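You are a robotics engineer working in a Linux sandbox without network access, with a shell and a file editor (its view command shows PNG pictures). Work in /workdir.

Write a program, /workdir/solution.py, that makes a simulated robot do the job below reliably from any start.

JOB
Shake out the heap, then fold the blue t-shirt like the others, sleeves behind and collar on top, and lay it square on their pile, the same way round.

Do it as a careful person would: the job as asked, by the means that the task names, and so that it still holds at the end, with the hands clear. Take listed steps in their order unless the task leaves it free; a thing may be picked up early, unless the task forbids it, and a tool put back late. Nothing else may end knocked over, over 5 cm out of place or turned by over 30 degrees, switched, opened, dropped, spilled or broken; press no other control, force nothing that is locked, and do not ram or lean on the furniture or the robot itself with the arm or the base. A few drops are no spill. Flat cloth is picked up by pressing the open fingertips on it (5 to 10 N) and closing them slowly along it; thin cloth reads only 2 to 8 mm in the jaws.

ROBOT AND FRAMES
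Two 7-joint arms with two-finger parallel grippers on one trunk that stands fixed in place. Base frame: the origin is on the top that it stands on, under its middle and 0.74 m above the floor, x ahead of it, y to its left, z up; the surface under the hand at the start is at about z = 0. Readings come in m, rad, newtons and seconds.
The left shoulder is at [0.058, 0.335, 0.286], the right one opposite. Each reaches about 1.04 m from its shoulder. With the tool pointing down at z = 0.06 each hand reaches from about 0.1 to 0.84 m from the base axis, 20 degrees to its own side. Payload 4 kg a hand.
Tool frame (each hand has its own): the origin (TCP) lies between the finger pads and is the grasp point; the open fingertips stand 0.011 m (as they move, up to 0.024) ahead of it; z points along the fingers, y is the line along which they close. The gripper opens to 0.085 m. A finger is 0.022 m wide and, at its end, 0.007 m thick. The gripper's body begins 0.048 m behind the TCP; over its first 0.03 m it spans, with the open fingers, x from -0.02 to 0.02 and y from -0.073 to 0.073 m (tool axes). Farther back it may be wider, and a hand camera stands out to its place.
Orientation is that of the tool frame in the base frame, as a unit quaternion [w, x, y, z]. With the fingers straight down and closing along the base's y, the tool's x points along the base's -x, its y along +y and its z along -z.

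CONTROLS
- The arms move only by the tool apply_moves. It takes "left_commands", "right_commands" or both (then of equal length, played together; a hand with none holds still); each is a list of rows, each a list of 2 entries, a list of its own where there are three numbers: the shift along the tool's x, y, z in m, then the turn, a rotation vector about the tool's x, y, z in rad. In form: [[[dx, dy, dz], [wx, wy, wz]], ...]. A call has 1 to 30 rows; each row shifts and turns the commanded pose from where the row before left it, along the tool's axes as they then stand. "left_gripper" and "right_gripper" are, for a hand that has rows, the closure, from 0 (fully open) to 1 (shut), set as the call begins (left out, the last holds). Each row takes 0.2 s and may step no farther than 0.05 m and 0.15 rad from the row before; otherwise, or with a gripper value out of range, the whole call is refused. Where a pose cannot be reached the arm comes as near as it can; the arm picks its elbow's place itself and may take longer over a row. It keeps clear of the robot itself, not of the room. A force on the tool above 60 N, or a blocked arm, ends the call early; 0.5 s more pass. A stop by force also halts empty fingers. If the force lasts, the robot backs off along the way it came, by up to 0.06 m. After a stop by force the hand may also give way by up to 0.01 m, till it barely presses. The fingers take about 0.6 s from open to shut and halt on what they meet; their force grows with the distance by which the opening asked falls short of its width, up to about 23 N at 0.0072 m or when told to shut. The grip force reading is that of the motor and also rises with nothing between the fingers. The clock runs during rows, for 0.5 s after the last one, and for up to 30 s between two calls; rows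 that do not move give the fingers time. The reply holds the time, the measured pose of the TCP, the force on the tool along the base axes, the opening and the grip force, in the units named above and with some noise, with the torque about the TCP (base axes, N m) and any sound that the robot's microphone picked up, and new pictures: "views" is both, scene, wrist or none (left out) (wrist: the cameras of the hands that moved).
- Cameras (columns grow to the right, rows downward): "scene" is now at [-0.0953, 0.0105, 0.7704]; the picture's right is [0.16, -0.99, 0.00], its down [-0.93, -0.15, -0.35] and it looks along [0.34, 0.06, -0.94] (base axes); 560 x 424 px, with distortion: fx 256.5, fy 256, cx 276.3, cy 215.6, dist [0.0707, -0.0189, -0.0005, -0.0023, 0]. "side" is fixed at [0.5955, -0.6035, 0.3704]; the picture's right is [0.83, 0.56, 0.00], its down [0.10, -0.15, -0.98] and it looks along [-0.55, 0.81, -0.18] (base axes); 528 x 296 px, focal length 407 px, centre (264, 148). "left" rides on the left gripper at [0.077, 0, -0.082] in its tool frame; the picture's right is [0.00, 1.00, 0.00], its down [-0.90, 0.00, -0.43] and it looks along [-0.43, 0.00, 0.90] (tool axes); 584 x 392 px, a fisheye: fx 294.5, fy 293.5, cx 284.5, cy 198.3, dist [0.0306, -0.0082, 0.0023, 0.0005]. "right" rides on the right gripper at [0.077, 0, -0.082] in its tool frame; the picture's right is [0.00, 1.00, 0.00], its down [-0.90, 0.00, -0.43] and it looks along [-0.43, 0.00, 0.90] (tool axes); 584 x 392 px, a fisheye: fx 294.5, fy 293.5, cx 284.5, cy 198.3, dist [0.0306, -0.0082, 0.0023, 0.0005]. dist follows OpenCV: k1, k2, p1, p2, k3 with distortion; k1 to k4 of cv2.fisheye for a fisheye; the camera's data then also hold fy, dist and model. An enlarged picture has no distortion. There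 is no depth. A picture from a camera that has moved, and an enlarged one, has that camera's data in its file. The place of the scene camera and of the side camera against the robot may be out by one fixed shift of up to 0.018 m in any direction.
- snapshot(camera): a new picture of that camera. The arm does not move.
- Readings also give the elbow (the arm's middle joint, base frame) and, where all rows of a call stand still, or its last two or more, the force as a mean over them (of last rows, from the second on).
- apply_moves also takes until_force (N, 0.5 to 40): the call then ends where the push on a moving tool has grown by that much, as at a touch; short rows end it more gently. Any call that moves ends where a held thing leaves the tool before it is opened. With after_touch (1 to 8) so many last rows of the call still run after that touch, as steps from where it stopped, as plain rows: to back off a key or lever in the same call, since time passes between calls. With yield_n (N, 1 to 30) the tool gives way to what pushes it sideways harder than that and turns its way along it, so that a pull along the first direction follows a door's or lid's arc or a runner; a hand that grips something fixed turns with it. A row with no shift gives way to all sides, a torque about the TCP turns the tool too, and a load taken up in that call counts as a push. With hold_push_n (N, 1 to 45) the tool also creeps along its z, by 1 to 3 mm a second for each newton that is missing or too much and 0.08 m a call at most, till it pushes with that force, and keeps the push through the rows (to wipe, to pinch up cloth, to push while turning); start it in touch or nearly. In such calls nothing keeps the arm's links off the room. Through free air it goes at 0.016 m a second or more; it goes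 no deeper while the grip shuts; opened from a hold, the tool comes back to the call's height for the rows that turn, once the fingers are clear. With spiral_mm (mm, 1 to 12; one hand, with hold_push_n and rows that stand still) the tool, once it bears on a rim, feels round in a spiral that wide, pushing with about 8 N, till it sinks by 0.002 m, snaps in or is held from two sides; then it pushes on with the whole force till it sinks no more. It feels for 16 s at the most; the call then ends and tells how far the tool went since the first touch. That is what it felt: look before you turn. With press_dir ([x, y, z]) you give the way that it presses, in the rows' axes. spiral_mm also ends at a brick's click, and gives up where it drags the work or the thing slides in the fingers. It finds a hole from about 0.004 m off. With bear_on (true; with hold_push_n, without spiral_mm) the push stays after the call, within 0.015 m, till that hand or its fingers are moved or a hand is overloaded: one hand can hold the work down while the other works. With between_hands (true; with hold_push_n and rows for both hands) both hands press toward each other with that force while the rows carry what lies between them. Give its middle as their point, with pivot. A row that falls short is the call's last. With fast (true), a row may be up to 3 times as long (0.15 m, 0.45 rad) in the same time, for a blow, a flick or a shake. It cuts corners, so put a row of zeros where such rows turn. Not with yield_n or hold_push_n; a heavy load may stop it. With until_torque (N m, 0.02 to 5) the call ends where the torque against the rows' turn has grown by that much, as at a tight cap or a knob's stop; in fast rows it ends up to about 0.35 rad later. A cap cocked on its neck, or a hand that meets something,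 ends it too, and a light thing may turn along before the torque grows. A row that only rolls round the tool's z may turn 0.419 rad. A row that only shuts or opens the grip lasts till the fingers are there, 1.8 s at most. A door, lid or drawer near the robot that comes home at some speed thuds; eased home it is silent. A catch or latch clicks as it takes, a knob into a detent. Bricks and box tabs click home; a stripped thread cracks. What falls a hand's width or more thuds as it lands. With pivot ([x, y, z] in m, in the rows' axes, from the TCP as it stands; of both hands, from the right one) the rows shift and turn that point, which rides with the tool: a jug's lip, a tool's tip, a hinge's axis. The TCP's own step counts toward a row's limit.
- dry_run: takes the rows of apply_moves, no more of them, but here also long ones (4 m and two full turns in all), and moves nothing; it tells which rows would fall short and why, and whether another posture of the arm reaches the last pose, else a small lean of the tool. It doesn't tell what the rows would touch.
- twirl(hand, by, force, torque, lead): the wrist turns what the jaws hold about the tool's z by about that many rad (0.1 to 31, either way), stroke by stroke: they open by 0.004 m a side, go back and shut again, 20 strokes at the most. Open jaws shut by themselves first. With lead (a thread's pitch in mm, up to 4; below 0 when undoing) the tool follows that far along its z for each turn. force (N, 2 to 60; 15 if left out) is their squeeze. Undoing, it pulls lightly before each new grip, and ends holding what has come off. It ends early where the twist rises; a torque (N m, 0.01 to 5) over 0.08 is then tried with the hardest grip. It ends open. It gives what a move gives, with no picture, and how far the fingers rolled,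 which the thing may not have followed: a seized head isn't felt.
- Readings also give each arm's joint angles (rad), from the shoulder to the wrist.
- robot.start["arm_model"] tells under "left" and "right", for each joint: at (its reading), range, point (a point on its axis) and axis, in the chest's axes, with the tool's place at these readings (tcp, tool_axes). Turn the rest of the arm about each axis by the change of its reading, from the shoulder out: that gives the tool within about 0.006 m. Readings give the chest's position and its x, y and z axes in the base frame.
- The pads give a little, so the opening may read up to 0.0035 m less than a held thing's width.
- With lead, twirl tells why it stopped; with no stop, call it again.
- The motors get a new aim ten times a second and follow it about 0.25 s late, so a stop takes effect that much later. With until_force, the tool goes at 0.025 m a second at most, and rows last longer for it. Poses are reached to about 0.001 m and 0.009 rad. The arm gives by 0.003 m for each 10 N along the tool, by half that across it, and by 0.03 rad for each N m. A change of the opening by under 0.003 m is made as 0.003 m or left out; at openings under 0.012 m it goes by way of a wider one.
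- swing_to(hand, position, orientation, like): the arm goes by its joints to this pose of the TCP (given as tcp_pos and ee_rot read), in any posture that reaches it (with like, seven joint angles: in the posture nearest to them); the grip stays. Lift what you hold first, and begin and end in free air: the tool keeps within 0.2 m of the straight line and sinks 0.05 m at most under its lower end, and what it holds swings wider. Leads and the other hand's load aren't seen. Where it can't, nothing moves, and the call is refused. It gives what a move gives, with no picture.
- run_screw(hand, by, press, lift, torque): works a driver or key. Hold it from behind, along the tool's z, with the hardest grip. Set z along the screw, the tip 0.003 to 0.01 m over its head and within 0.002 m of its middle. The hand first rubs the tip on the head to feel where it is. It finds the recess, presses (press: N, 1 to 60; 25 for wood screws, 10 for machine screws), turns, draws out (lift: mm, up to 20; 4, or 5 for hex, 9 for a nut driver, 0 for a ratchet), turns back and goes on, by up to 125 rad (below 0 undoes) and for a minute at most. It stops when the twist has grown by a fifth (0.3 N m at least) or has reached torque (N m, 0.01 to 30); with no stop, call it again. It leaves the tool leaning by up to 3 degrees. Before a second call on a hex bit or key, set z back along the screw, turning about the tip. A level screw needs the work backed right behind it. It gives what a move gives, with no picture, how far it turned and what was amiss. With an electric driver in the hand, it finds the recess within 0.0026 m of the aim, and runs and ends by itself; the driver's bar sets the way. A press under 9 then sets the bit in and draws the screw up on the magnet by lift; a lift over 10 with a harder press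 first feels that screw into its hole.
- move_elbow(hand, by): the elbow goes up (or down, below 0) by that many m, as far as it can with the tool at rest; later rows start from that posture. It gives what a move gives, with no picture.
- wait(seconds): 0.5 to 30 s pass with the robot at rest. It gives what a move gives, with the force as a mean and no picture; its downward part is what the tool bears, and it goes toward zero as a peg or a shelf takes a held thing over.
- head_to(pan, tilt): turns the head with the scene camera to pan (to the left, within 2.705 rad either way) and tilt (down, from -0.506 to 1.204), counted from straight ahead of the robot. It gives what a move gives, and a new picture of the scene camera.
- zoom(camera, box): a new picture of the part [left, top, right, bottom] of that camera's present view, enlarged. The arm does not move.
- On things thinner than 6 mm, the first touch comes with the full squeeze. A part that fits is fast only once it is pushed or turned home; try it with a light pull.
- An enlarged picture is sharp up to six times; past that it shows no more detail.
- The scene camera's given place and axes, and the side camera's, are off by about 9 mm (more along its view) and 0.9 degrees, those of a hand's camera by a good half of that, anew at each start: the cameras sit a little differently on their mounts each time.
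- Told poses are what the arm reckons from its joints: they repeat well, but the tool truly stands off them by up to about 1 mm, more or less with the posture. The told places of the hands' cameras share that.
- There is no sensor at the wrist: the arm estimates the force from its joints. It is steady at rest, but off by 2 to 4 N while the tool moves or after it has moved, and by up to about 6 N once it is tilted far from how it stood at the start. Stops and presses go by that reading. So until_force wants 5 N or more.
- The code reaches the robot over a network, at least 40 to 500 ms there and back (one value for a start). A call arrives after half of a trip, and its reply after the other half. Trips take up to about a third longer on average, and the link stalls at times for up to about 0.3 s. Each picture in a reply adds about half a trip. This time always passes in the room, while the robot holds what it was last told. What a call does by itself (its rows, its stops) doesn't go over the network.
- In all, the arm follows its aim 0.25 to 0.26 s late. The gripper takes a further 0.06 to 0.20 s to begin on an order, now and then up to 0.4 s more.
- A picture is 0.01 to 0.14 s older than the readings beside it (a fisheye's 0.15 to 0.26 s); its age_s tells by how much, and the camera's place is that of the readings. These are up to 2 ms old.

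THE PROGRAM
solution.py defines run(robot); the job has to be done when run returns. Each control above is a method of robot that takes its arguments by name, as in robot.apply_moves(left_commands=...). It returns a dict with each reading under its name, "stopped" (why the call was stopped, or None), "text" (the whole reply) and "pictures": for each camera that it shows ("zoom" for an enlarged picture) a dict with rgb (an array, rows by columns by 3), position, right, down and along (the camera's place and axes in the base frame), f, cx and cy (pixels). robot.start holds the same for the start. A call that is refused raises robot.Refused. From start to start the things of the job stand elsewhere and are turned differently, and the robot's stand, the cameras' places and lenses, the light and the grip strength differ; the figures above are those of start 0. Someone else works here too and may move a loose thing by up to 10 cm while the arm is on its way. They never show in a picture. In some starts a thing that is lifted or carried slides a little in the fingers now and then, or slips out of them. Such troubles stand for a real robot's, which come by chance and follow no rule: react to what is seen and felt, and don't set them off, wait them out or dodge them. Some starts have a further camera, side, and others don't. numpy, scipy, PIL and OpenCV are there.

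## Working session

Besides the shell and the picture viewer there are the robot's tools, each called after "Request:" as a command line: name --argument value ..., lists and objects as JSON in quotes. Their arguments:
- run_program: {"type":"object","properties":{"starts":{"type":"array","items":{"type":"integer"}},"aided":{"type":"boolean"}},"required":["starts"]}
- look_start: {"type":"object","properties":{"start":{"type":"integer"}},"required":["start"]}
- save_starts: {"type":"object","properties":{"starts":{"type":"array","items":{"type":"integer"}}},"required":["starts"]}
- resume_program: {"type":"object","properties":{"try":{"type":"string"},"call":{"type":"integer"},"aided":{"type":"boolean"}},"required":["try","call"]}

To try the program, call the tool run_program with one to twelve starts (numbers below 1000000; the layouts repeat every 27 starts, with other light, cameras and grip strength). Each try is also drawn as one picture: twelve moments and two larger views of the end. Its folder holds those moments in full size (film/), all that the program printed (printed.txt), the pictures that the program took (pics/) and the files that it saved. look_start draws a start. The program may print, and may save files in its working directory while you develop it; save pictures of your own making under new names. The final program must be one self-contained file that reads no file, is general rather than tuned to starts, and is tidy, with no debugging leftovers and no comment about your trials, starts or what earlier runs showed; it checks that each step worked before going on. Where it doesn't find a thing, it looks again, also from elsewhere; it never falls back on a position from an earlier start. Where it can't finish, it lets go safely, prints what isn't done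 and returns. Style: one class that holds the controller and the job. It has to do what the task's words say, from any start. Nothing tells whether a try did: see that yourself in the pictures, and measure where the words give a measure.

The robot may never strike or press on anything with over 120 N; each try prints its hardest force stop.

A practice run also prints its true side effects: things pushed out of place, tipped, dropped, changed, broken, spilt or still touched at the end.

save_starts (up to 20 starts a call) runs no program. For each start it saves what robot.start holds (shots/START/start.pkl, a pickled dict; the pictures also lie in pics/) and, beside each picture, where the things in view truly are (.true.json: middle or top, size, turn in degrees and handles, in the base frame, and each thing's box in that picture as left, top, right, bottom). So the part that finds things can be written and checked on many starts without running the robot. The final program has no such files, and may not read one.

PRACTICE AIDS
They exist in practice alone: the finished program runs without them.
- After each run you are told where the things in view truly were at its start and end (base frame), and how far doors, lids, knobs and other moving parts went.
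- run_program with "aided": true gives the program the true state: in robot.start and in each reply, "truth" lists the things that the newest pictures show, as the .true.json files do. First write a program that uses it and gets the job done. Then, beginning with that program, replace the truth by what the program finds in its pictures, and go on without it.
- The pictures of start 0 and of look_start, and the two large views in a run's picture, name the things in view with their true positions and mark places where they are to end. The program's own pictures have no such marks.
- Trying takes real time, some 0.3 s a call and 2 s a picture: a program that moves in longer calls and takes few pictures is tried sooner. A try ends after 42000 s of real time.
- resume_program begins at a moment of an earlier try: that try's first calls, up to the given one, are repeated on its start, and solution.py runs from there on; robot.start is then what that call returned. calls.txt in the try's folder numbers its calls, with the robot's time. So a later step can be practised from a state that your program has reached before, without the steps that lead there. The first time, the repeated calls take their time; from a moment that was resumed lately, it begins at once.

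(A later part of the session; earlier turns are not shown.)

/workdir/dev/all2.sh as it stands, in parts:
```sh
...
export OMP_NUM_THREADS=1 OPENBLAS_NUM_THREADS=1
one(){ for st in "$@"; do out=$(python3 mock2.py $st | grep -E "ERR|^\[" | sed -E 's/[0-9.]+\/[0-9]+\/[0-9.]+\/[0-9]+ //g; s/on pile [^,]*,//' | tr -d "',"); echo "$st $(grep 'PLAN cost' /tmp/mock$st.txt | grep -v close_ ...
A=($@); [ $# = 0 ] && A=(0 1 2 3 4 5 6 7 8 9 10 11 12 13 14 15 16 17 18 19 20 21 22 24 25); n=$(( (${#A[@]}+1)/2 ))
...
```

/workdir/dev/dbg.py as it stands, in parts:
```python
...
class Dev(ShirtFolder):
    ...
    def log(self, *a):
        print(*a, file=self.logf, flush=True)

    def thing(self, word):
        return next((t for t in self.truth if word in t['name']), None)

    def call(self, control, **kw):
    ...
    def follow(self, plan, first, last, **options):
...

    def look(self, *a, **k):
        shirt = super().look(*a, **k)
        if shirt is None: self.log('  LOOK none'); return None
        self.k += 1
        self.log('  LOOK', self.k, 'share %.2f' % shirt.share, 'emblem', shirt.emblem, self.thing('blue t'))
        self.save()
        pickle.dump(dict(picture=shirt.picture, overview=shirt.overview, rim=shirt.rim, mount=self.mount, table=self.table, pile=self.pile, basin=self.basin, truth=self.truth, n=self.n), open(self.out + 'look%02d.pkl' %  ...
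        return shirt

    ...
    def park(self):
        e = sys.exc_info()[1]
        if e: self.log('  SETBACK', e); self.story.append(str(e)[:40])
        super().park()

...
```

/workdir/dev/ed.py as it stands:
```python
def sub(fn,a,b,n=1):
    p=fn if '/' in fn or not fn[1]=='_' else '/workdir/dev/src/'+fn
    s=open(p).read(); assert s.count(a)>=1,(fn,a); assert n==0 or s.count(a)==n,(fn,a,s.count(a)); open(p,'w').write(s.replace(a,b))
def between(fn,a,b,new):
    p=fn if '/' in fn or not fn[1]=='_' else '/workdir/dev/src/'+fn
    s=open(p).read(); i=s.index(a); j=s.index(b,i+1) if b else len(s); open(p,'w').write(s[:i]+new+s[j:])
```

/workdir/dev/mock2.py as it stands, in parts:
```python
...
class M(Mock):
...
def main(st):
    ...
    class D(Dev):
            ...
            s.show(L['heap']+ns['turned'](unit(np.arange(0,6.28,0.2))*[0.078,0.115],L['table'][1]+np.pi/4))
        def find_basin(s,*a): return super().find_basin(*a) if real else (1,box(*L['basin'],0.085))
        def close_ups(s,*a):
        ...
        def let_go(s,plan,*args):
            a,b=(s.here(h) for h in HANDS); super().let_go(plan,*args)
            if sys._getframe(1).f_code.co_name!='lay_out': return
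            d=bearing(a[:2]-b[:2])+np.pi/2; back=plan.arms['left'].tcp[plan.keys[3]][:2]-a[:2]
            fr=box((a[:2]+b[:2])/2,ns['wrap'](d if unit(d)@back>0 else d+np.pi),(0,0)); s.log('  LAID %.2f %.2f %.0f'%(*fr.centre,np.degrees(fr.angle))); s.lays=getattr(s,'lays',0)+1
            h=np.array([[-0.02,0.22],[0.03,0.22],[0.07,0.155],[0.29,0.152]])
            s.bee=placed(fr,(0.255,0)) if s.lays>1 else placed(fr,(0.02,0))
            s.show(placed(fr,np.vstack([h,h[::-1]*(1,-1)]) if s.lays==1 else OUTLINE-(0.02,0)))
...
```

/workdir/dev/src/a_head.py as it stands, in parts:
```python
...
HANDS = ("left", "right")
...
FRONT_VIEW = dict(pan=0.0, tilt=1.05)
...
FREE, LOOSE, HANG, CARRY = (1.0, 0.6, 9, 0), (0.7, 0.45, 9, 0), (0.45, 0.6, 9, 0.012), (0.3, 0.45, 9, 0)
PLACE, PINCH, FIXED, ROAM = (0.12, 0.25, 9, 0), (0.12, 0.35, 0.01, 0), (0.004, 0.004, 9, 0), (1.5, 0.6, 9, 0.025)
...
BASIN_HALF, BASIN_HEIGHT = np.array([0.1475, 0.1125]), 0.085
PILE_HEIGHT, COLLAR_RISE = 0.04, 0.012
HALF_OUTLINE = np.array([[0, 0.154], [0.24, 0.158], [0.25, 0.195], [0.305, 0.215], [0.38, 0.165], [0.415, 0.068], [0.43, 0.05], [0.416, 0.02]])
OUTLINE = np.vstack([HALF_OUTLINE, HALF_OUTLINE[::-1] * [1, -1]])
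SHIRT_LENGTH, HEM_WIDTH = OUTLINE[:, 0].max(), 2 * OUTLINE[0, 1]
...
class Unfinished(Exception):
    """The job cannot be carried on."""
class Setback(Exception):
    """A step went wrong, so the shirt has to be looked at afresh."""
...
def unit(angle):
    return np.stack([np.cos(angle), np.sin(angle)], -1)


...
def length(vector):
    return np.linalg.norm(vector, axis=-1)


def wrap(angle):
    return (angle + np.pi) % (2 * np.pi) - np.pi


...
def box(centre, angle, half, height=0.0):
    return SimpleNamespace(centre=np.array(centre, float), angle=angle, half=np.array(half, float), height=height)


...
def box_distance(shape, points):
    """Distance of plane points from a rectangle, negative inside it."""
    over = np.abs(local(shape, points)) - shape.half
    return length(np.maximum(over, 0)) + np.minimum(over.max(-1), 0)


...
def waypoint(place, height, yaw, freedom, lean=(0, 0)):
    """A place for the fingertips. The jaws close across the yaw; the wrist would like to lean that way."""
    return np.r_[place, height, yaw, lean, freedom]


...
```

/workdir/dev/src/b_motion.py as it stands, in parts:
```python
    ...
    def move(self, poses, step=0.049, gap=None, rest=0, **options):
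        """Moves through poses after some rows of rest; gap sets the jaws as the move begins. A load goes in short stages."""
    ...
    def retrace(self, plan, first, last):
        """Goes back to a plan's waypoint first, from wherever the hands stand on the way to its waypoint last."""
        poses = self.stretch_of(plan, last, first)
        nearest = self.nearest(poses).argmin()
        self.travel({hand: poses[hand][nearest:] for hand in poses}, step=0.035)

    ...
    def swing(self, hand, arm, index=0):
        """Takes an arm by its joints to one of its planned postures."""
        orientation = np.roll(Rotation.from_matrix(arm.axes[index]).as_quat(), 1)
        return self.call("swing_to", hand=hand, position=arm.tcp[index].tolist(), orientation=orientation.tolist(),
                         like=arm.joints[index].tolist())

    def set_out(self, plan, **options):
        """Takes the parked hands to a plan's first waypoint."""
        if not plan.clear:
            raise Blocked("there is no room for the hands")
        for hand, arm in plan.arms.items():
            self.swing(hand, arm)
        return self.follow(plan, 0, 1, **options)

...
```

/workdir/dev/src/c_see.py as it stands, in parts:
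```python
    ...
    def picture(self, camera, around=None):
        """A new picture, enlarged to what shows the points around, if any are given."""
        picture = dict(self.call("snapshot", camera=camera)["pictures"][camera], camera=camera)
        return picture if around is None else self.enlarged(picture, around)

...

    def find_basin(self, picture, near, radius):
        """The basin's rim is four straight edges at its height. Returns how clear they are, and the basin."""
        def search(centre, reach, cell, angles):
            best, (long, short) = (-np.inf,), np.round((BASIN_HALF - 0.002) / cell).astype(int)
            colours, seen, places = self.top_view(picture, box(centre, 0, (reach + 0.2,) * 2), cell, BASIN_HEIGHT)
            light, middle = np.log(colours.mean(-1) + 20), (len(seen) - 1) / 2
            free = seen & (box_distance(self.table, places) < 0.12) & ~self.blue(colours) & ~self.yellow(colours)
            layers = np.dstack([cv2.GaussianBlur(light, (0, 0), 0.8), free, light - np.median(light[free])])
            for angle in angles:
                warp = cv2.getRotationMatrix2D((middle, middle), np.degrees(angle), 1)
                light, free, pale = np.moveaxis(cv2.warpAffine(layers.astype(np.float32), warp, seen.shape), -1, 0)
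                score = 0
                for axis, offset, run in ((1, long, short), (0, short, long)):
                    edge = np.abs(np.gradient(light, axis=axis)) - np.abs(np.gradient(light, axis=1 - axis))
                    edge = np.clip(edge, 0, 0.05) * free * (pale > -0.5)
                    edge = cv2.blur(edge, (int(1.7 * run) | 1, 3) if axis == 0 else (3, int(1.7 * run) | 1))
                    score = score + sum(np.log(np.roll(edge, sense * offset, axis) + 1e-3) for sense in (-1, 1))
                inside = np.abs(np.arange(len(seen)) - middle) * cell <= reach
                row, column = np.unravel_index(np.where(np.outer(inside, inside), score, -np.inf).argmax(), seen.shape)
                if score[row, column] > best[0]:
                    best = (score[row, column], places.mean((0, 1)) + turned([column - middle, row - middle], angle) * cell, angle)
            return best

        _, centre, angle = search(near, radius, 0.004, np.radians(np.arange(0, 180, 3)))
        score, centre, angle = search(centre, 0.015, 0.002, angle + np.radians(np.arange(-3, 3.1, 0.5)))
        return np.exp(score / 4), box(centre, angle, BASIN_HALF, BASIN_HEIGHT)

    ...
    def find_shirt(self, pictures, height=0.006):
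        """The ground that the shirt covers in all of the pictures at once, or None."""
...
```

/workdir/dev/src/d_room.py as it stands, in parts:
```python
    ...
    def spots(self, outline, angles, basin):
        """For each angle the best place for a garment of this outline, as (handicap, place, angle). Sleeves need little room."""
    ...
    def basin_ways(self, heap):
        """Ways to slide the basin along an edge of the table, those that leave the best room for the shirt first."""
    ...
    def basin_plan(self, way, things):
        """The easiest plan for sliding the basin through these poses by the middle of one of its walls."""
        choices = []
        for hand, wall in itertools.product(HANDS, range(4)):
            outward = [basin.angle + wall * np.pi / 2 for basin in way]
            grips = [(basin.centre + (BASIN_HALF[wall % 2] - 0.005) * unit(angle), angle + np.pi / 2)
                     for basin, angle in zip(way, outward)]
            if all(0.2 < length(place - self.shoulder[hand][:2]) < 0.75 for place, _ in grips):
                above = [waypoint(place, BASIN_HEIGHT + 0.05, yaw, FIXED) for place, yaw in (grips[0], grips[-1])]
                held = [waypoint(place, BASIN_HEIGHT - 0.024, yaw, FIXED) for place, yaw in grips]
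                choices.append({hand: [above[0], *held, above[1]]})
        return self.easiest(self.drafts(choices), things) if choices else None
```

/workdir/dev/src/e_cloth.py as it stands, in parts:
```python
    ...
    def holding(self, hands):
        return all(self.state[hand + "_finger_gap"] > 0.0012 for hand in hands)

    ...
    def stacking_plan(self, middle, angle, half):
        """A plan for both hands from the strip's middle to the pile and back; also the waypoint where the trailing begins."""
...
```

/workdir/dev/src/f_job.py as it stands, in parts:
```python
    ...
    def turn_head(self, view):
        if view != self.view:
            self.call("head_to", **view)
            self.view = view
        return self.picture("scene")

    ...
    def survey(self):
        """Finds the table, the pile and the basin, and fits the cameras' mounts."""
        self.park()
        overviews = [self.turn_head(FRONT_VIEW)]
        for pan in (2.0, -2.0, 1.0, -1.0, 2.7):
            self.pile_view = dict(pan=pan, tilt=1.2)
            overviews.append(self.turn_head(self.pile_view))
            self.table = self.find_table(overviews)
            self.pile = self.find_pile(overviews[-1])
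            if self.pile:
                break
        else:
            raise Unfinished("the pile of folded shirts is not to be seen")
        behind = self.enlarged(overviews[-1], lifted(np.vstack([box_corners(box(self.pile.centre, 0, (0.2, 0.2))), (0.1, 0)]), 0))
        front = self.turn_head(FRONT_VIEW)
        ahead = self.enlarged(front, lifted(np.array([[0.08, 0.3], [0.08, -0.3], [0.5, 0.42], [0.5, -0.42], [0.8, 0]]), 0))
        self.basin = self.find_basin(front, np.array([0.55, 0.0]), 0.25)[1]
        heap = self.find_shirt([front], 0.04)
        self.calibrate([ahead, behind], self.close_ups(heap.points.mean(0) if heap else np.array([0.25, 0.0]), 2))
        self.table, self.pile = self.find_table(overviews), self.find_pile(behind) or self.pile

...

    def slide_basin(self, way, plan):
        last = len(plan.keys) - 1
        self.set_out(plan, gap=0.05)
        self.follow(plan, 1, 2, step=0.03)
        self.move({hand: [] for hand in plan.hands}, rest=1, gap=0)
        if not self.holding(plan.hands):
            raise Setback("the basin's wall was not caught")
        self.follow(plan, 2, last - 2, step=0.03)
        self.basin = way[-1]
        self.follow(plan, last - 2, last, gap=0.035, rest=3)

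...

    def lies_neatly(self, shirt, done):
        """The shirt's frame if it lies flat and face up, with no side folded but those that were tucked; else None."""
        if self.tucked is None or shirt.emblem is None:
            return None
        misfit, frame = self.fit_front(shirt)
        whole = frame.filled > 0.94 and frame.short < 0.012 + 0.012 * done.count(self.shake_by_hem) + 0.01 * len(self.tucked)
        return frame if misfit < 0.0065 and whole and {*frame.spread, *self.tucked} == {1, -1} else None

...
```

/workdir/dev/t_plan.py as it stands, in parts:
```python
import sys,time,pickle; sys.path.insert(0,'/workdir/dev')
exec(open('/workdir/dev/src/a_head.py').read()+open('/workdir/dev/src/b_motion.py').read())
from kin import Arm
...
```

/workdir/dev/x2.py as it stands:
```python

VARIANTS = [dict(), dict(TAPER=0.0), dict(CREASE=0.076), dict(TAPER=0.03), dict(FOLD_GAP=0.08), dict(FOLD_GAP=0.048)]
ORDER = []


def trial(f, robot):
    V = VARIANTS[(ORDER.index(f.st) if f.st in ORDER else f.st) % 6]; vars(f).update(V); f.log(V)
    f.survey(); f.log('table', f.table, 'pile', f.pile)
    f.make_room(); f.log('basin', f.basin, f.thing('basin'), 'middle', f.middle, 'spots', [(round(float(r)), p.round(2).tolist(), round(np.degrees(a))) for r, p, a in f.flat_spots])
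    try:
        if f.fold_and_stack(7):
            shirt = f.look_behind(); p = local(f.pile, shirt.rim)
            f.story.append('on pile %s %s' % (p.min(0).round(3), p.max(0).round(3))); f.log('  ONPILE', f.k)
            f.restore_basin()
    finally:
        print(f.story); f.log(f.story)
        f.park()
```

View /tmp/a.png

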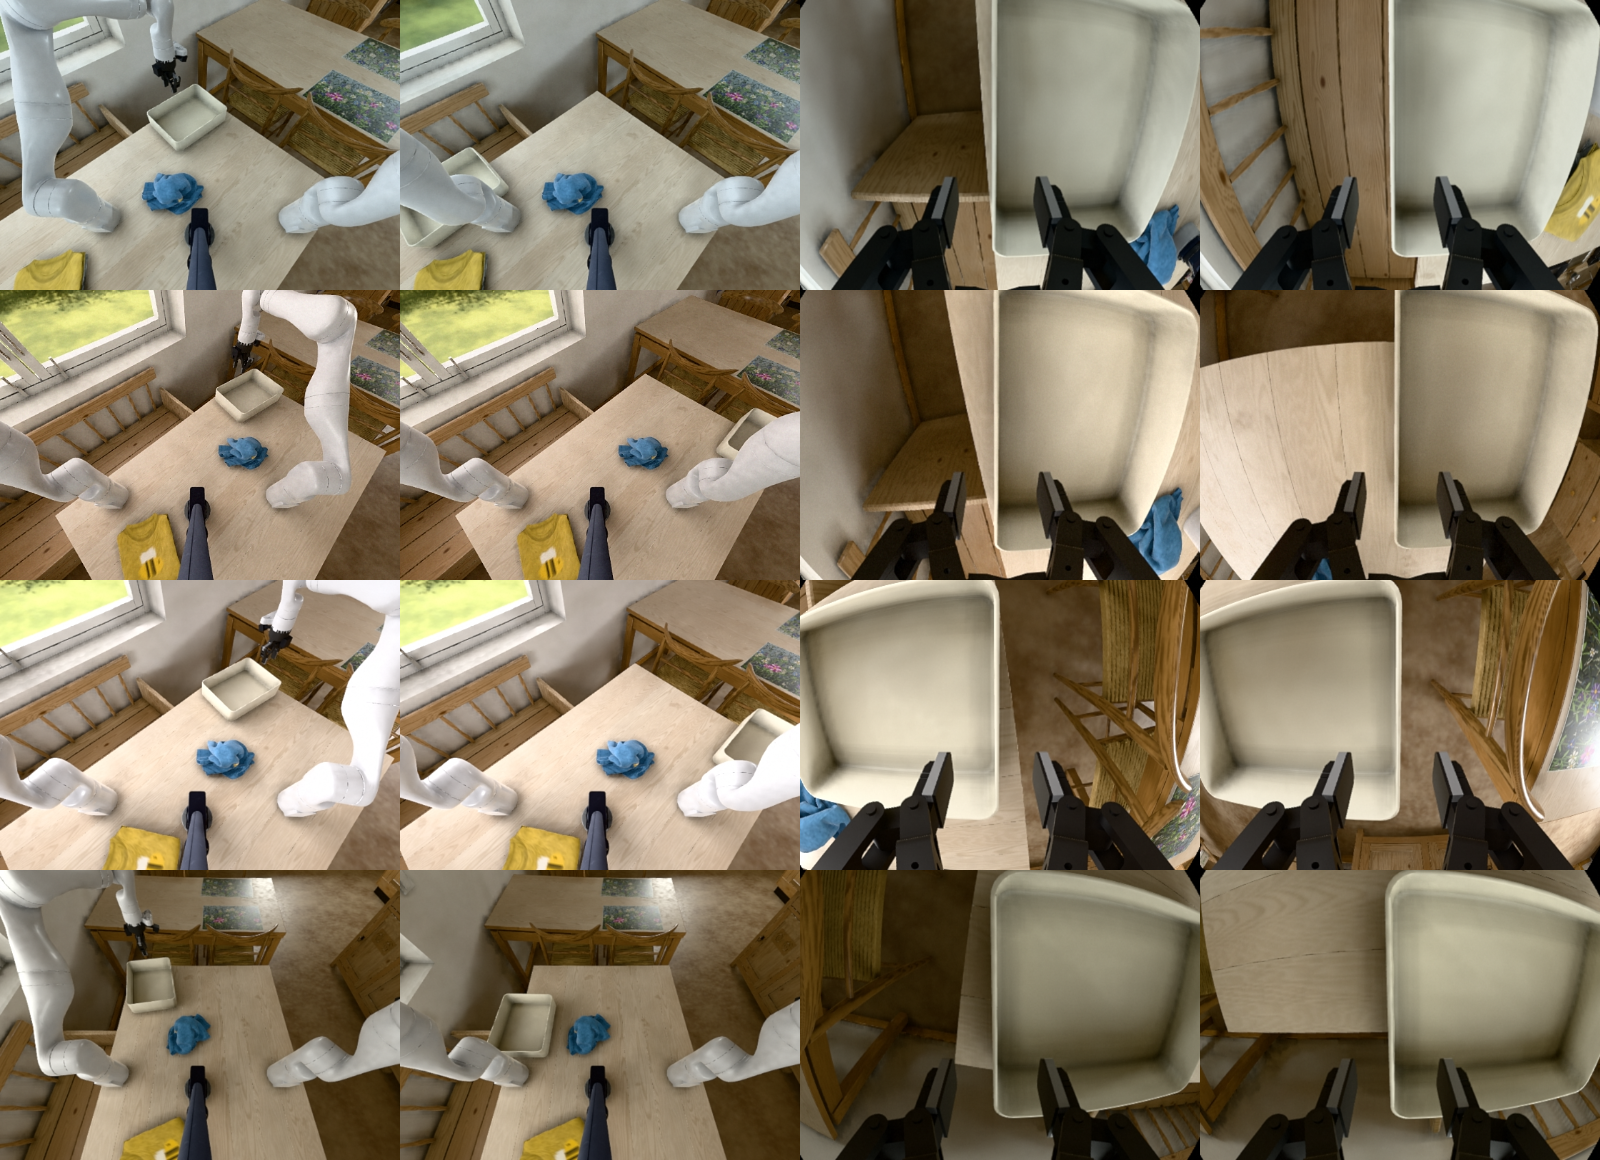

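```bash
cd /workdir/dev; python3 - <<'E'
from ed import *
between('d_room.py','                above = [waypoint(place, BASIN_HEIGHT + 0.05','        return self.easiest','''                above = [waypoint(place, BASIN_HEIGHT + 0.05, yaw, FIXED) for place, yaw in (grips[0], grips[-1])]
                held = [waypoint(place, BASIN_HEIGHT - 0.024, yaw, FIXED) for place, yaw in grips]
                lookout = waypoint((grips[0][0] + way[0].centre) / 2, 0.27, grips[0][1], CARRY)
                choices.append({hand: [lookout, above[0], *held, above[1]]})
''')
between('f_job.py','    def slide_basin(','    def lies_neatly','''    def check_basin(self, picture):
        """Fails if a picture shows the basin much more clearly elsewhere than where it was."""
        (there, _), (elsewhere, basin) = (self.find_basin(picture, self.basin.centre, radius) for radius in (0.008, 0.12))
        if elsewhere > max(1.5 * there, 0.022):
            self.basin = basin
            raise Setback("the basin has been moved")

    def slide_basin(self, way, plan):
        (hand,), last = plan.hands, len(plan.keys) - 1
        self.set_out(plan, gap=0.05)
        self.call("wait", seconds=0.5)
        self.check_basin(self.picture(hand))
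        self.check_basin(dict(self.follow(plan, 1, 2, views="scene")["pictures"]["scene"], camera="scene"))
        self.follow(plan, 2, 3, step=0.02)
        self.move({hand: []}, rest=1, gap=0)
        if not self.holding(plan.hands):
            raise Setback("the basin's wall was not caught")
        self.basin_way = self.basin_way or way
        for index, basin in enumerate(way[1:], 3):
            self.follow(plan, index, index + 1, step=0.03)
            self.basin = basin
        self.follow(plan, last - 2, last, gap=0.035, rest=3)

    def make_room(self):
        """Slides the basin along the table's edge, out of the way, and works out where the shirt can be spread."""
        for _ in range(3):
            front = self.turn_head(FRONT_VIEW)
            self.basin, heap = self.find_basin(front, BASIN_RANGE.centre, BASIN_RANGE.half[0])[1], self.find_shirt([front], 0.04)
            if heap is None:
                raise Unfinished("the blue shirt is not to be seen")
            plans = ((way, self.basin_plan(way, [box(heap.points.mean(0), 0, (0.08, 0.08), HEAP_HEIGHT)])) for way in self.basin_ways(heap.rim))
            way, plan = next(((way, plan) for way, plan in plans if plan and plan.strain < 4), (None, None))
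            try:
                if plan:
                    self.slide_basin(way, plan)
                break
            except Setback:
                self.park()
                if self.basin_way:
                    break
        self.flat_spots = [(handicap + 60 * max(0.9 - angle, 0), place, angle)
                           for handicap, place, angle in self.spots(OUTLINE, np.radians(np.arange(40, 125, 14)), self.basin)]
        self.middle = np.mean([place + SHIRT_LENGTH / 2 * unit(angle) for _, place, angle in self.flat_spots], 0)

    def restore_basin(self):
        """Slides the basin back to where it stood, unless the shirt lies in its way."""
        home, shirt = self.basin_way[0], self.find_shirt([self.turn_head(FRONT_VIEW)])
        if shirt and min(box_distance(basin, shirt.points).min() for basin in self.basin_way) < 0:
            raise Unfinished("the shirt lies in its way")
        for _ in range(4):
            self.basin.angle = home.angle + wrap(2 * (self.basin.angle - home.angle)) / 2 if self.basin not in self.basin_way else self.basin.angle
            far = length(self.basin.centre - home.centre)
            if far < 0.025 and abs(self.basin.angle - home.angle) < 0.25:
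                return
            way = [self.basin, *(basin for basin in self.basin_way[:0:-1] if length(basin.centre - home.centre) < far - 0.03), home]
            plan = self.basin_plan(way, [])
            if plan is None:
                break
            with suppress(Setback):
                self.slide_basin(way, plan)
                self.check_basin(self.picture("scene"))
            self.park()
        raise Unfinished("the hands cannot get at it")

''')
sub('f_job.py','''            self.basin.angle = home.angle + wrap(2 * (self.basin.angle - home.angle)) / 2 if self.basin not in self.basin_way else self.basin.angle
''','')
sub('f_job.py','''            self.basin = basin
            raise Setback("the basin has been moved")''','''            basin.angle = self.basin.angle + wrap(2 * (basin.angle - self.basin.angle)) / 2
            self.basin = basin
            raise Setback("the basin has been moved")''')
sub('f_job.py','self.find_basin(front, BASIN_RANGE.centre, BASIN_RANGE.half[0])[1]','self.find_basin(front, *BASIN_SEARCH)[1]')
sub('f_job.py','self.find_basin(front, np.array([0.55, 0.0]), 0.25)[1]','self.find_basin(front, *BASIN_SEARCH)[1]')
sub('a_head.py','PILE_HEIGHT, COLLAR_RISE = 0.04, 0.012','BASIN_SEARCH = (np.array([0.55, 0.0]), 0.3)\nHEAP_HEIGHT, PILE_HEIGHT, COLLAR_RISE = 0.115, 0.04, 0.012')
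sub('dbg.py','    def look(self, *a, **k):','''    def find_basin(self, picture, near, radius):
        score, basin = super().find_basin(picture, near, radius); t = self.thing('basin')
        self.log('  BASIN', picture['camera'], radius, '%.4f' % score, basin.centre.round(3), round(np.degrees(basin.angle)), t and (t['centre'], t['yaw']))
        return score, basin

    def find_print(self, *a):
        found = super().find_print(*a)
        if sys._getframe(1).f_code.co_name == 'front_shows': self.log('  PRINT', found)
        return found

    def look(self, *a, **k):''')
sub('mock2.py',"def find_basin(s,*a): return super().find_basin(*a) if real else (1,box(*L['basin'],0.085))","def find_basin(s,*a): return (1,box(*L['basin'],0.085))")
open('x3.py','w').write('''

def trial(f, robot):
    f.survey(); f.log('table', f.table, 'pile', f.pile, f.thing('yellow'))
    print('PILE', f.st % 27, f.pile.centre.round(3), round(np.degrees(f.pile.angle)))
    f.make_room(); f.log('basin', f.basin, f.thing('basin'), 'middle', f.middle)
    print('basin to', f.basin.centre.round(2), round(np.degrees(f.basin.angle)))
    try:
        for _, place, angle in (f.flat_spots[0], min(f.flat_spots, key=lambda s: abs(s[2] - 2.9 + f.flat_spots[0][2]))):
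            plan, over = f.stacking_plan(place + 0.2 * unit(angle), angle, 0.066)
            f.log(plan.keys, over)
            f.move({h: [] for h in HANDS}, rest=1, gap=0.03)
            for h, a in plan.arms.items(): f.swing(h, a, plan.keys[5])
            try:
                f.follow(plan, 5, over, step=0.035, gap=0.008); f.turn_head(f.pile_view); f.follow(plan, over, over + 1, step=0.025, views='scene')
                f.follow(plan, over + 1, over + 6, step=0.025, views='scene'); f.let_go(plan, over + 6, 0.03)
                print('through', round(np.degrees(angle)), round(plan.cost))
            except Setback as e:
                print('FAILED', round(np.degrees(angle)), round(plan.cost), e); f.log('FAILED', e)
                with suppress(Setback): f.retrace(plan, 5, over + 6)
                f.park()
    finally:
        f.find_shirt = lambda *a: None
        f.restore_basin()
''')
E
./build.sh dbg.py x2.py; python3 mock2.py 11; grep "PLAN\|LAID" /tmp/mock11.txt | cut -c1-200;  ./build.sh dbg.py x3.py; python3 mock2.py 0
```

```text
['0.21/99/0.00/99 ends', '0.78/12/1.35/0 hem', '1.02/2/1.02/1 tuck', '0.76/1/1.02/11 tuck', '0.49/1/1.02/99 stack', '[0.432 0.162]', 'on pile [-0.106 -0.104] [0.104 0.068]']
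real 17 clock 240.9
  PLAN cost 6 strain 0.2 handicap 0 basin_plan of 9 0.5s clear {'smooth': 5}
  PLAN cost 5 strain 0.2 handicap 0 close_ups of 1 0.1s clear {'smooth': 4}
  PLAN cost 18 strain 0.9 handicap 0 hanging_plan of 2 0.2s clear {'smooth': 11}
  PLAN cost 18 strain 2.2 handicap 3 lay_out of 5 1.0s clear {'smooth': 8}
  LAID 0.49 0.09 -143
  PLAN cost 10 strain 0.6 handicap 0 hanging_plan of 4 0.4s clear {'smooth': 8}
  PLAN cost 27 strain 2.6 handicap 21 lay_out of 5 1.1s clear {'rlean': '4@3', 'smooth': 13}
  LAID 0.28 -0.19 82
  PLAN cost 35 strain 8.3 handicap 0 tuck of 4 0.8s clear {'llean': '10@8', 'rlean': '9@8', 'smooth': 14}
  PLAN cost 12 strain 0.6 handicap 0 tuck of 4 0.7s clear {'smooth': 9}
  PLAN cost 85 strain 17.2 handicap 0 stacking_plan of 4 4.7s clear {'llean': '9@16', 'rlean': '33@16', 'smooth': 32}
  PLAN cost 6 strain 0.1 handicap 0 basin_plan of 9 0.3s clear {'smooth': 6}
PILE 0 [-0.156  0.427] 14
basin to [0.15 0.54] -45
through 124 75
through 40 144
real 15 clock 124.0
```

Request:
run_program --starts '[0,4,21,19,11,6,13,23,26,9,14,3]' --aided true

```text
start 0: the program ran to its end; ended at 240 s after 81 calls; force stops 0; side effects: none; picture: runs/013_start0/film.png
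truly, at the start (base frame, m): blue t-shirt middle [0.154, 0.104, 0.033], its own corners (two of the hem, then the upper outer ends) [[0.204, 0.051, 0.002], [0.155, 0.092, 0.002], [0.193, 0.202, 0.001], [0.138, 0.008, 0.001]], the middle of its top edge [0.102, 0.179, 0.002], 20% lying open; washing basin middle [0.519, 0.055, 0.043], turned -48.0 degrees
truly, at the end (base frame, m): blue t-shirt middle [0.154, 0.104, 0.033], its own corners (two of the hem, then the upper outer ends) [[0.204, 0.051, 0.002], [0.155, 0.092, 0.002], [0.193, 0.202, 0.001], [0.138, 0.008, 0.001]], the middle of its top edge [0.102, 0.179, 0.002], 20% lying open
PILE 0 [-0.157  0.424] 14
basin to [0.14 0.53] 135
through 124 75
FAILED 40 130 an arm fell short
real 975 clock 240.2

start 4: the program ran to its end; ended at 267 s after 89 calls; force stops 0; side effects: none; picture: runs/013_start4/film.png
truly, at the start (base frame, m): blue t-shirt middle [0.242, 0.037, 0.033], its own corners (two of the hem, then the upper outer ends) [[0.192, 0.091, 0.002], [0.241, 0.049, 0.002], [0.203, -0.06, 0.001], [0.258, 0.133, 0.001]], the middle of its top edge [0.294, -0.038, 0.002], 20% lying open; washing basin middle [0.563, -0.027, 0.043], turned -42.0 degrees
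truly, at the end (base frame, m): blue t-shirt middle [0.242, 0.037, 0.033], its own corners (two of the hem, then the upper outer ends) [[0.192, 0.091, 0.002], [0.241, 0.049, 0.002], [0.203, -0.06, 0.001], [0.258, 0.133, 0.001]], the middle of its top edge [0.294, -0.038, 0.002], 20% lying open
PILE 4 [-0.105  0.444] 16
basin to [0.22 0.45] 136
FAILED 124 182 stopped in row 1 (left hand): the arm was blocked (arm near the other arm); the commanded pose is now the measured one
FAILED 40 301 an arm fell short
real 1093 clock 266.6

start 21: the program ran to its end; ended at 218 s after 78 calls; force stops 0; side effects: none; picture: runs/013_start21/film.png
truly, at the start (base frame, m): blue t-shirt middle [0.242, 0.037, 0.033], its own corners (two of the hem, then the upper outer ends) [[0.192, 0.091, 0.002], [0.241, 0.049, 0.002], [0.203, -0.06, 0.001], [0.258, 0.133, 0.001]], the middle of its top edge [0.294, -0.038, 0.002], 20% lying open; washing basin middle [0.57, -0.024, 0.043], turned -48.0 degrees
truly, at the end (base frame, m): blue t-shirt middle [0.242, 0.037, 0.033], its own corners (two of the hem, then the upper outer ends) [[0.192, 0.091, 0.002], [0.241, 0.049, 0.002], [0.203, -0.06, 0.001], [0.258, 0.133, 0.001]], the middle of its top edge [0.294, -0.038, 0.002], 20% lying open
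PILE 21 [-0.1    0.456] 66
basin to [0.22 0.45] 136
through 124 87
through 40 85
real 804 clock 217.9

start 19: the program ran to its end; ended at 283 s after 86 calls; force stops 0; side effects: none; picture: runs/013_start19/film.png
truly, at the start (base frame, m): blue t-shirt middle [0.245, 0.048, 0.033], its own corners (two of the hem, then the upper outer ends) [[0.171, 0.05, 0.002], [0.235, 0.055, 0.002], [0.286, -0.049, 0.001], [0.188, 0.126, 0.001]], the middle of its top edge [0.334, 0.031, 0.002], 20% lying open; washing basin middle [0.526, 0.241, 0.043], turned 10.0 degrees
truly, at the end (base frame, m): blue t-shirt middle [0.245, 0.048, 0.033], its own corners (two of the hem, then the upper outer ends) [[0.171, 0.05, 0.002], [0.235, 0.055, 0.002], [0.286, -0.049, 0.001], [0.188, 0.126, 0.001]], the middle of its top edge [0.334, 0.031, 0.002], 20% lying open; washing basin middle [0.53, 0.242, 0.043], turned 10.0 degrees
PILE 19 [-0.211  0.121] 114
basin to [ 0.65 -0.36] 0
FAILED 40 147 stopped in row 6 (left hand): the arm was blocked (arm near the robot's body); the commanded pose is now the measured one
FAILED 124 141 stopped in row 3 (left hand): the arm was blocked (arm near the robot's body); the commanded pose is now the measured one
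real 1031 clock 282.4

start 11: the program ran to its end; ended at 215 s after 75 calls; force stops 0; side effects: none; picture: runs/013_start11/film.png
truly, at the start (base frame, m): blue t-shirt middle [0.154, 0.033, 0.033], its own corners (two of the hem, then the upper outer ends) [[0.204, -0.02, 0.002], [0.155, 0.021, 0.002], [0.193, 0.131, 0.001], [0.138, -0.063, 0.001]], the middle of its top edge [0.102, 0.109, 0.002], 20% lying open; washing basin middle [0.507, -0.021, 0.043], turned -44.0 degrees
truly, at the end (base frame, m): blue t-shirt middle [0.154, 0.033, 0.033], its own corners (two of the hem, then the upper outer ends) [[0.204, -0.02, 0.002], [0.155, 0.021, 0.002], [0.193, 0.131, 0.001], [0.138, -0.063, 0.001]], the middle of its top edge [0.102, 0.109, 0.002], 20% lying open
PILE 11 [-0.228  0.371] 11
basin to [ 0.3  -0.41] 180
through 124 83
through 40 97
real 801 clock 215.0

start 6: the program ran to its end; ended at 229 s after 76 calls; force stops 0; side effects: none; picture: runs/013_start6/film.png
truly, at the start (base frame, m): blue t-shirt middle [0.154, -0.179, 0.033], its own corners (two of the hem, then the upper outer ends) [[0.204, -0.232, 0.002], [0.155, -0.191, 0.002], [0.193, -0.081, 0.001], [0.138, -0.275, 0.001]], the middle of its top edge [0.102, -0.104, 0.002], 20% lying open; washing basin middle [0.512, -0.25, 0.043], turned -35.0 degrees
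truly, at the end (base frame, m): blue t-shirt middle [0.154, -0.179, 0.033], its own corners (two of the hem, then the upper outer ends) [[0.204, -0.232, 0.002], [0.155, -0.191, 0.002], [0.193, -0.081, 0.001], [0.138, -0.275, 0.001]], the middle of its top edge [0.102, -0.104, 0.002], 20% lying open; washing basin middle [0.513, -0.247, 0.043], turned -36.0 degrees
PILE 6 [-0.251  0.175] 42
basin to [ 0.16 -0.75] 134
through 124 92
through 40 95
real 943 clock 228.9

start 13: the program ran to its end; ended at 228 s after 76 calls; force stops 0; side effects: none; picture: runs/013_start13/film.png
truly, at the start (base frame, m): blue t-shirt middle [0.172, -0.104, 0.033], its own corners (two of the hem, then the upper outer ends) [[0.121, -0.051, 0.002], [0.17, -0.092, 0.002], [0.133, -0.202, 0.001], [0.187, -0.008, 0.001]], the middle of its top edge [0.223, -0.179, 0.002], 20% lying open; washing basin middle [0.501, -0.187, 0.043], turned -58.0 degrees
truly, at the end (base frame, m): blue t-shirt middle [0.172, -0.104, 0.033], its own corners (two of the hem, then the upper outer ends) [[0.121, -0.051, 0.002], [0.17, -0.092, 0.002], [0.133, -0.202, 0.001], [0.187, -0.008, 0.001]], the middle of its top edge [0.223, -0.179, 0.002], 20% lying open
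PILE 13 [-0.252  0.246] 27
basin to [ 0.2 -0.7] 134
through 124 88
through 40 92
real 838 clock 227.2

start 23: the program ran to its end; ended at 227 s after 78 calls; force stops 0; side effects: none; picture: runs/013_start23/film.png
truly, at the start (base frame, m): blue t-shirt middle [0.242, 0.037, 0.033], its own corners (two of the hem, then the upper outer ends) [[0.192, 0.091, 0.002], [0.241, 0.049, 0.002], [0.203, -0.06, 0.001], [0.258, 0.133, 0.001]], the middle of its top edge [0.294, -0.038, 0.002], 20% lying open; washing basin middle [0.614, -0.037, 0.043], turned -46.0 degrees
truly, at the end (base frame, m): blue t-shirt middle [0.242, 0.037, 0.033], its own corners (two of the hem, then the upper outer ends) [[0.192, 0.091, 0.002], [0.241, 0.049, 0.002], [0.203, -0.06, 0.001], [0.258, 0.133, 0.001]], the middle of its top edge [0.294, -0.038, 0.002], 20% lying open
PILE 23 [-0.153  0.409] 74
basin to [0.24 0.43] 135
through 124 67
through 40 75
real 868 clock 226.8

start 26: the program ran to its end; ended at 216 s after 76 calls; force stops 0; side effects: none; picture: runs/013_start26/film.png
truly, at the start (base frame, m): blue t-shirt middle [0.189, -0.143, 0.033], its own corners (two of the hem, then the upper outer ends) [[0.24, -0.197, 0.002], [0.191, -0.155, 0.002], [0.228, -0.046, 0.001], [0.174, -0.239, 0.001]], the middle of its top edge [0.138, -0.068, 0.002], 20% lying open; washing basin middle [0.542, -0.204, 0.043], turned -44.0 degrees
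truly, at the end (base frame, m): blue t-shirt middle [0.189, -0.143, 0.033], its own corners (two of the hem, then the upper outer ends) [[0.24, -0.197, 0.002], [0.191, -0.155, 0.002], [0.228, -0.046, 0.001], [0.174, -0.239, 0.001]], the middle of its top edge [0.138, -0.068, 0.002], 20% lying open
PILE 26 [-0.178  0.151] 67
basin to [ 0.22 -0.7 ] 135
through 124 73
through 40 71
real 896 clock 215.1

start 9: the program ran to its end; ended at 205 s after 76 calls; force stops 0; side effects: none; picture: runs/013_start9/film.png
truly, at the start (base frame, m): blue t-shirt middle [0.224, -0.108, 0.033], its own corners (two of the hem, then the upper outer ends) [[0.275, -0.161, 0.002], [0.226, -0.12, 0.002], [0.263, -0.01, 0.001], [0.209, -0.204, 0.001]], the middle of its top edge [0.173, -0.033, 0.002], 20% lying open; washing basin middle [0.58, -0.195, 0.043], turned -54.0 degrees
truly, at the end (base frame, m): blue t-shirt middle [0.224, -0.108, 0.033], its own corners (two of the hem, then the upper outer ends) [[0.275, -0.161, 0.002], [0.226, -0.12, 0.002], [0.263, -0.01, 0.001], [0.209, -0.204, 0.001]], the middle of its top edge [0.173, -0.033, 0.002], 20% lying open
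PILE 9 [-0.126  0.167] 80
basin to [ 0.24 -0.67] 135
through 124 80
through 40 88
real 870 clock 204.7

start 14: the program ran to its end; ended at 218 s after 77 calls; force stops 0; side effects: none; picture: runs/013_start14/film.png
truly, at the start (base frame, m): blue t-shirt middle [0.224, 0.033, 0.033], its own corners (two of the hem, then the upper outer ends) [[0.275, -0.02, 0.002], [0.226, 0.021, 0.002], [0.263, 0.131, 0.001], [0.209, -0.063, 0.001]], the middle of its top edge [0.173, 0.109, 0.002], 20% lying open; washing basin middle [0.588, -0.06, 0.043], turned -47.0 degrees
truly, at the end (base frame, m): blue t-shirt middle [0.224, 0.033, 0.033], its own corners (two of the hem, then the upper outer ends) [[0.275, -0.02, 0.002], [0.226, 0.021, 0.002], [0.263, 0.131, 0.001], [0.209, -0.063, 0.001]], the middle of its top edge [0.173, 0.109, 0.002], 20% lying open
PILE 14 [-0.138  0.417] 78
basin to [ 0.26 -0.52] 136
through 124 67
through 40 76
real 791 clock 217.5

start 3: the program ran to its end; ended at 202 s after 76 calls; force stops 0; side effects: none; picture: runs/013_start3/film.png
truly, at the start (base frame, m): blue t-shirt middle [0.207, -0.14, 0.033], its own corners (two of the hem, then the upper outer ends) [[0.156, -0.086, 0.002], [0.205, -0.127, 0.002], [0.168, -0.237, 0.001], [0.222, -0.043, 0.001]], the middle of its top edge [0.258, -0.215, 0.002], 20% lying open; washing basin middle [0.529, -0.187, 0.043], turned -36.0 degrees
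truly, at the end (base frame, m): blue t-shirt middle [0.207, -0.14, 0.033], its own corners (two of the hem, then the upper outer ends) [[0.156, -0.086, 0.002], [0.205, -0.127, 0.002], [0.168, -0.237, 0.001], [0.222, -0.043, 0.001]], the middle of its top edge [0.258, -0.215, 0.002], 20% lying open
PILE 3 [-0.165  0.236] 60
basin to [ 0.22 -0.7 ] 135
through 124 55
through 40 61
real 830 clock 202.0
```

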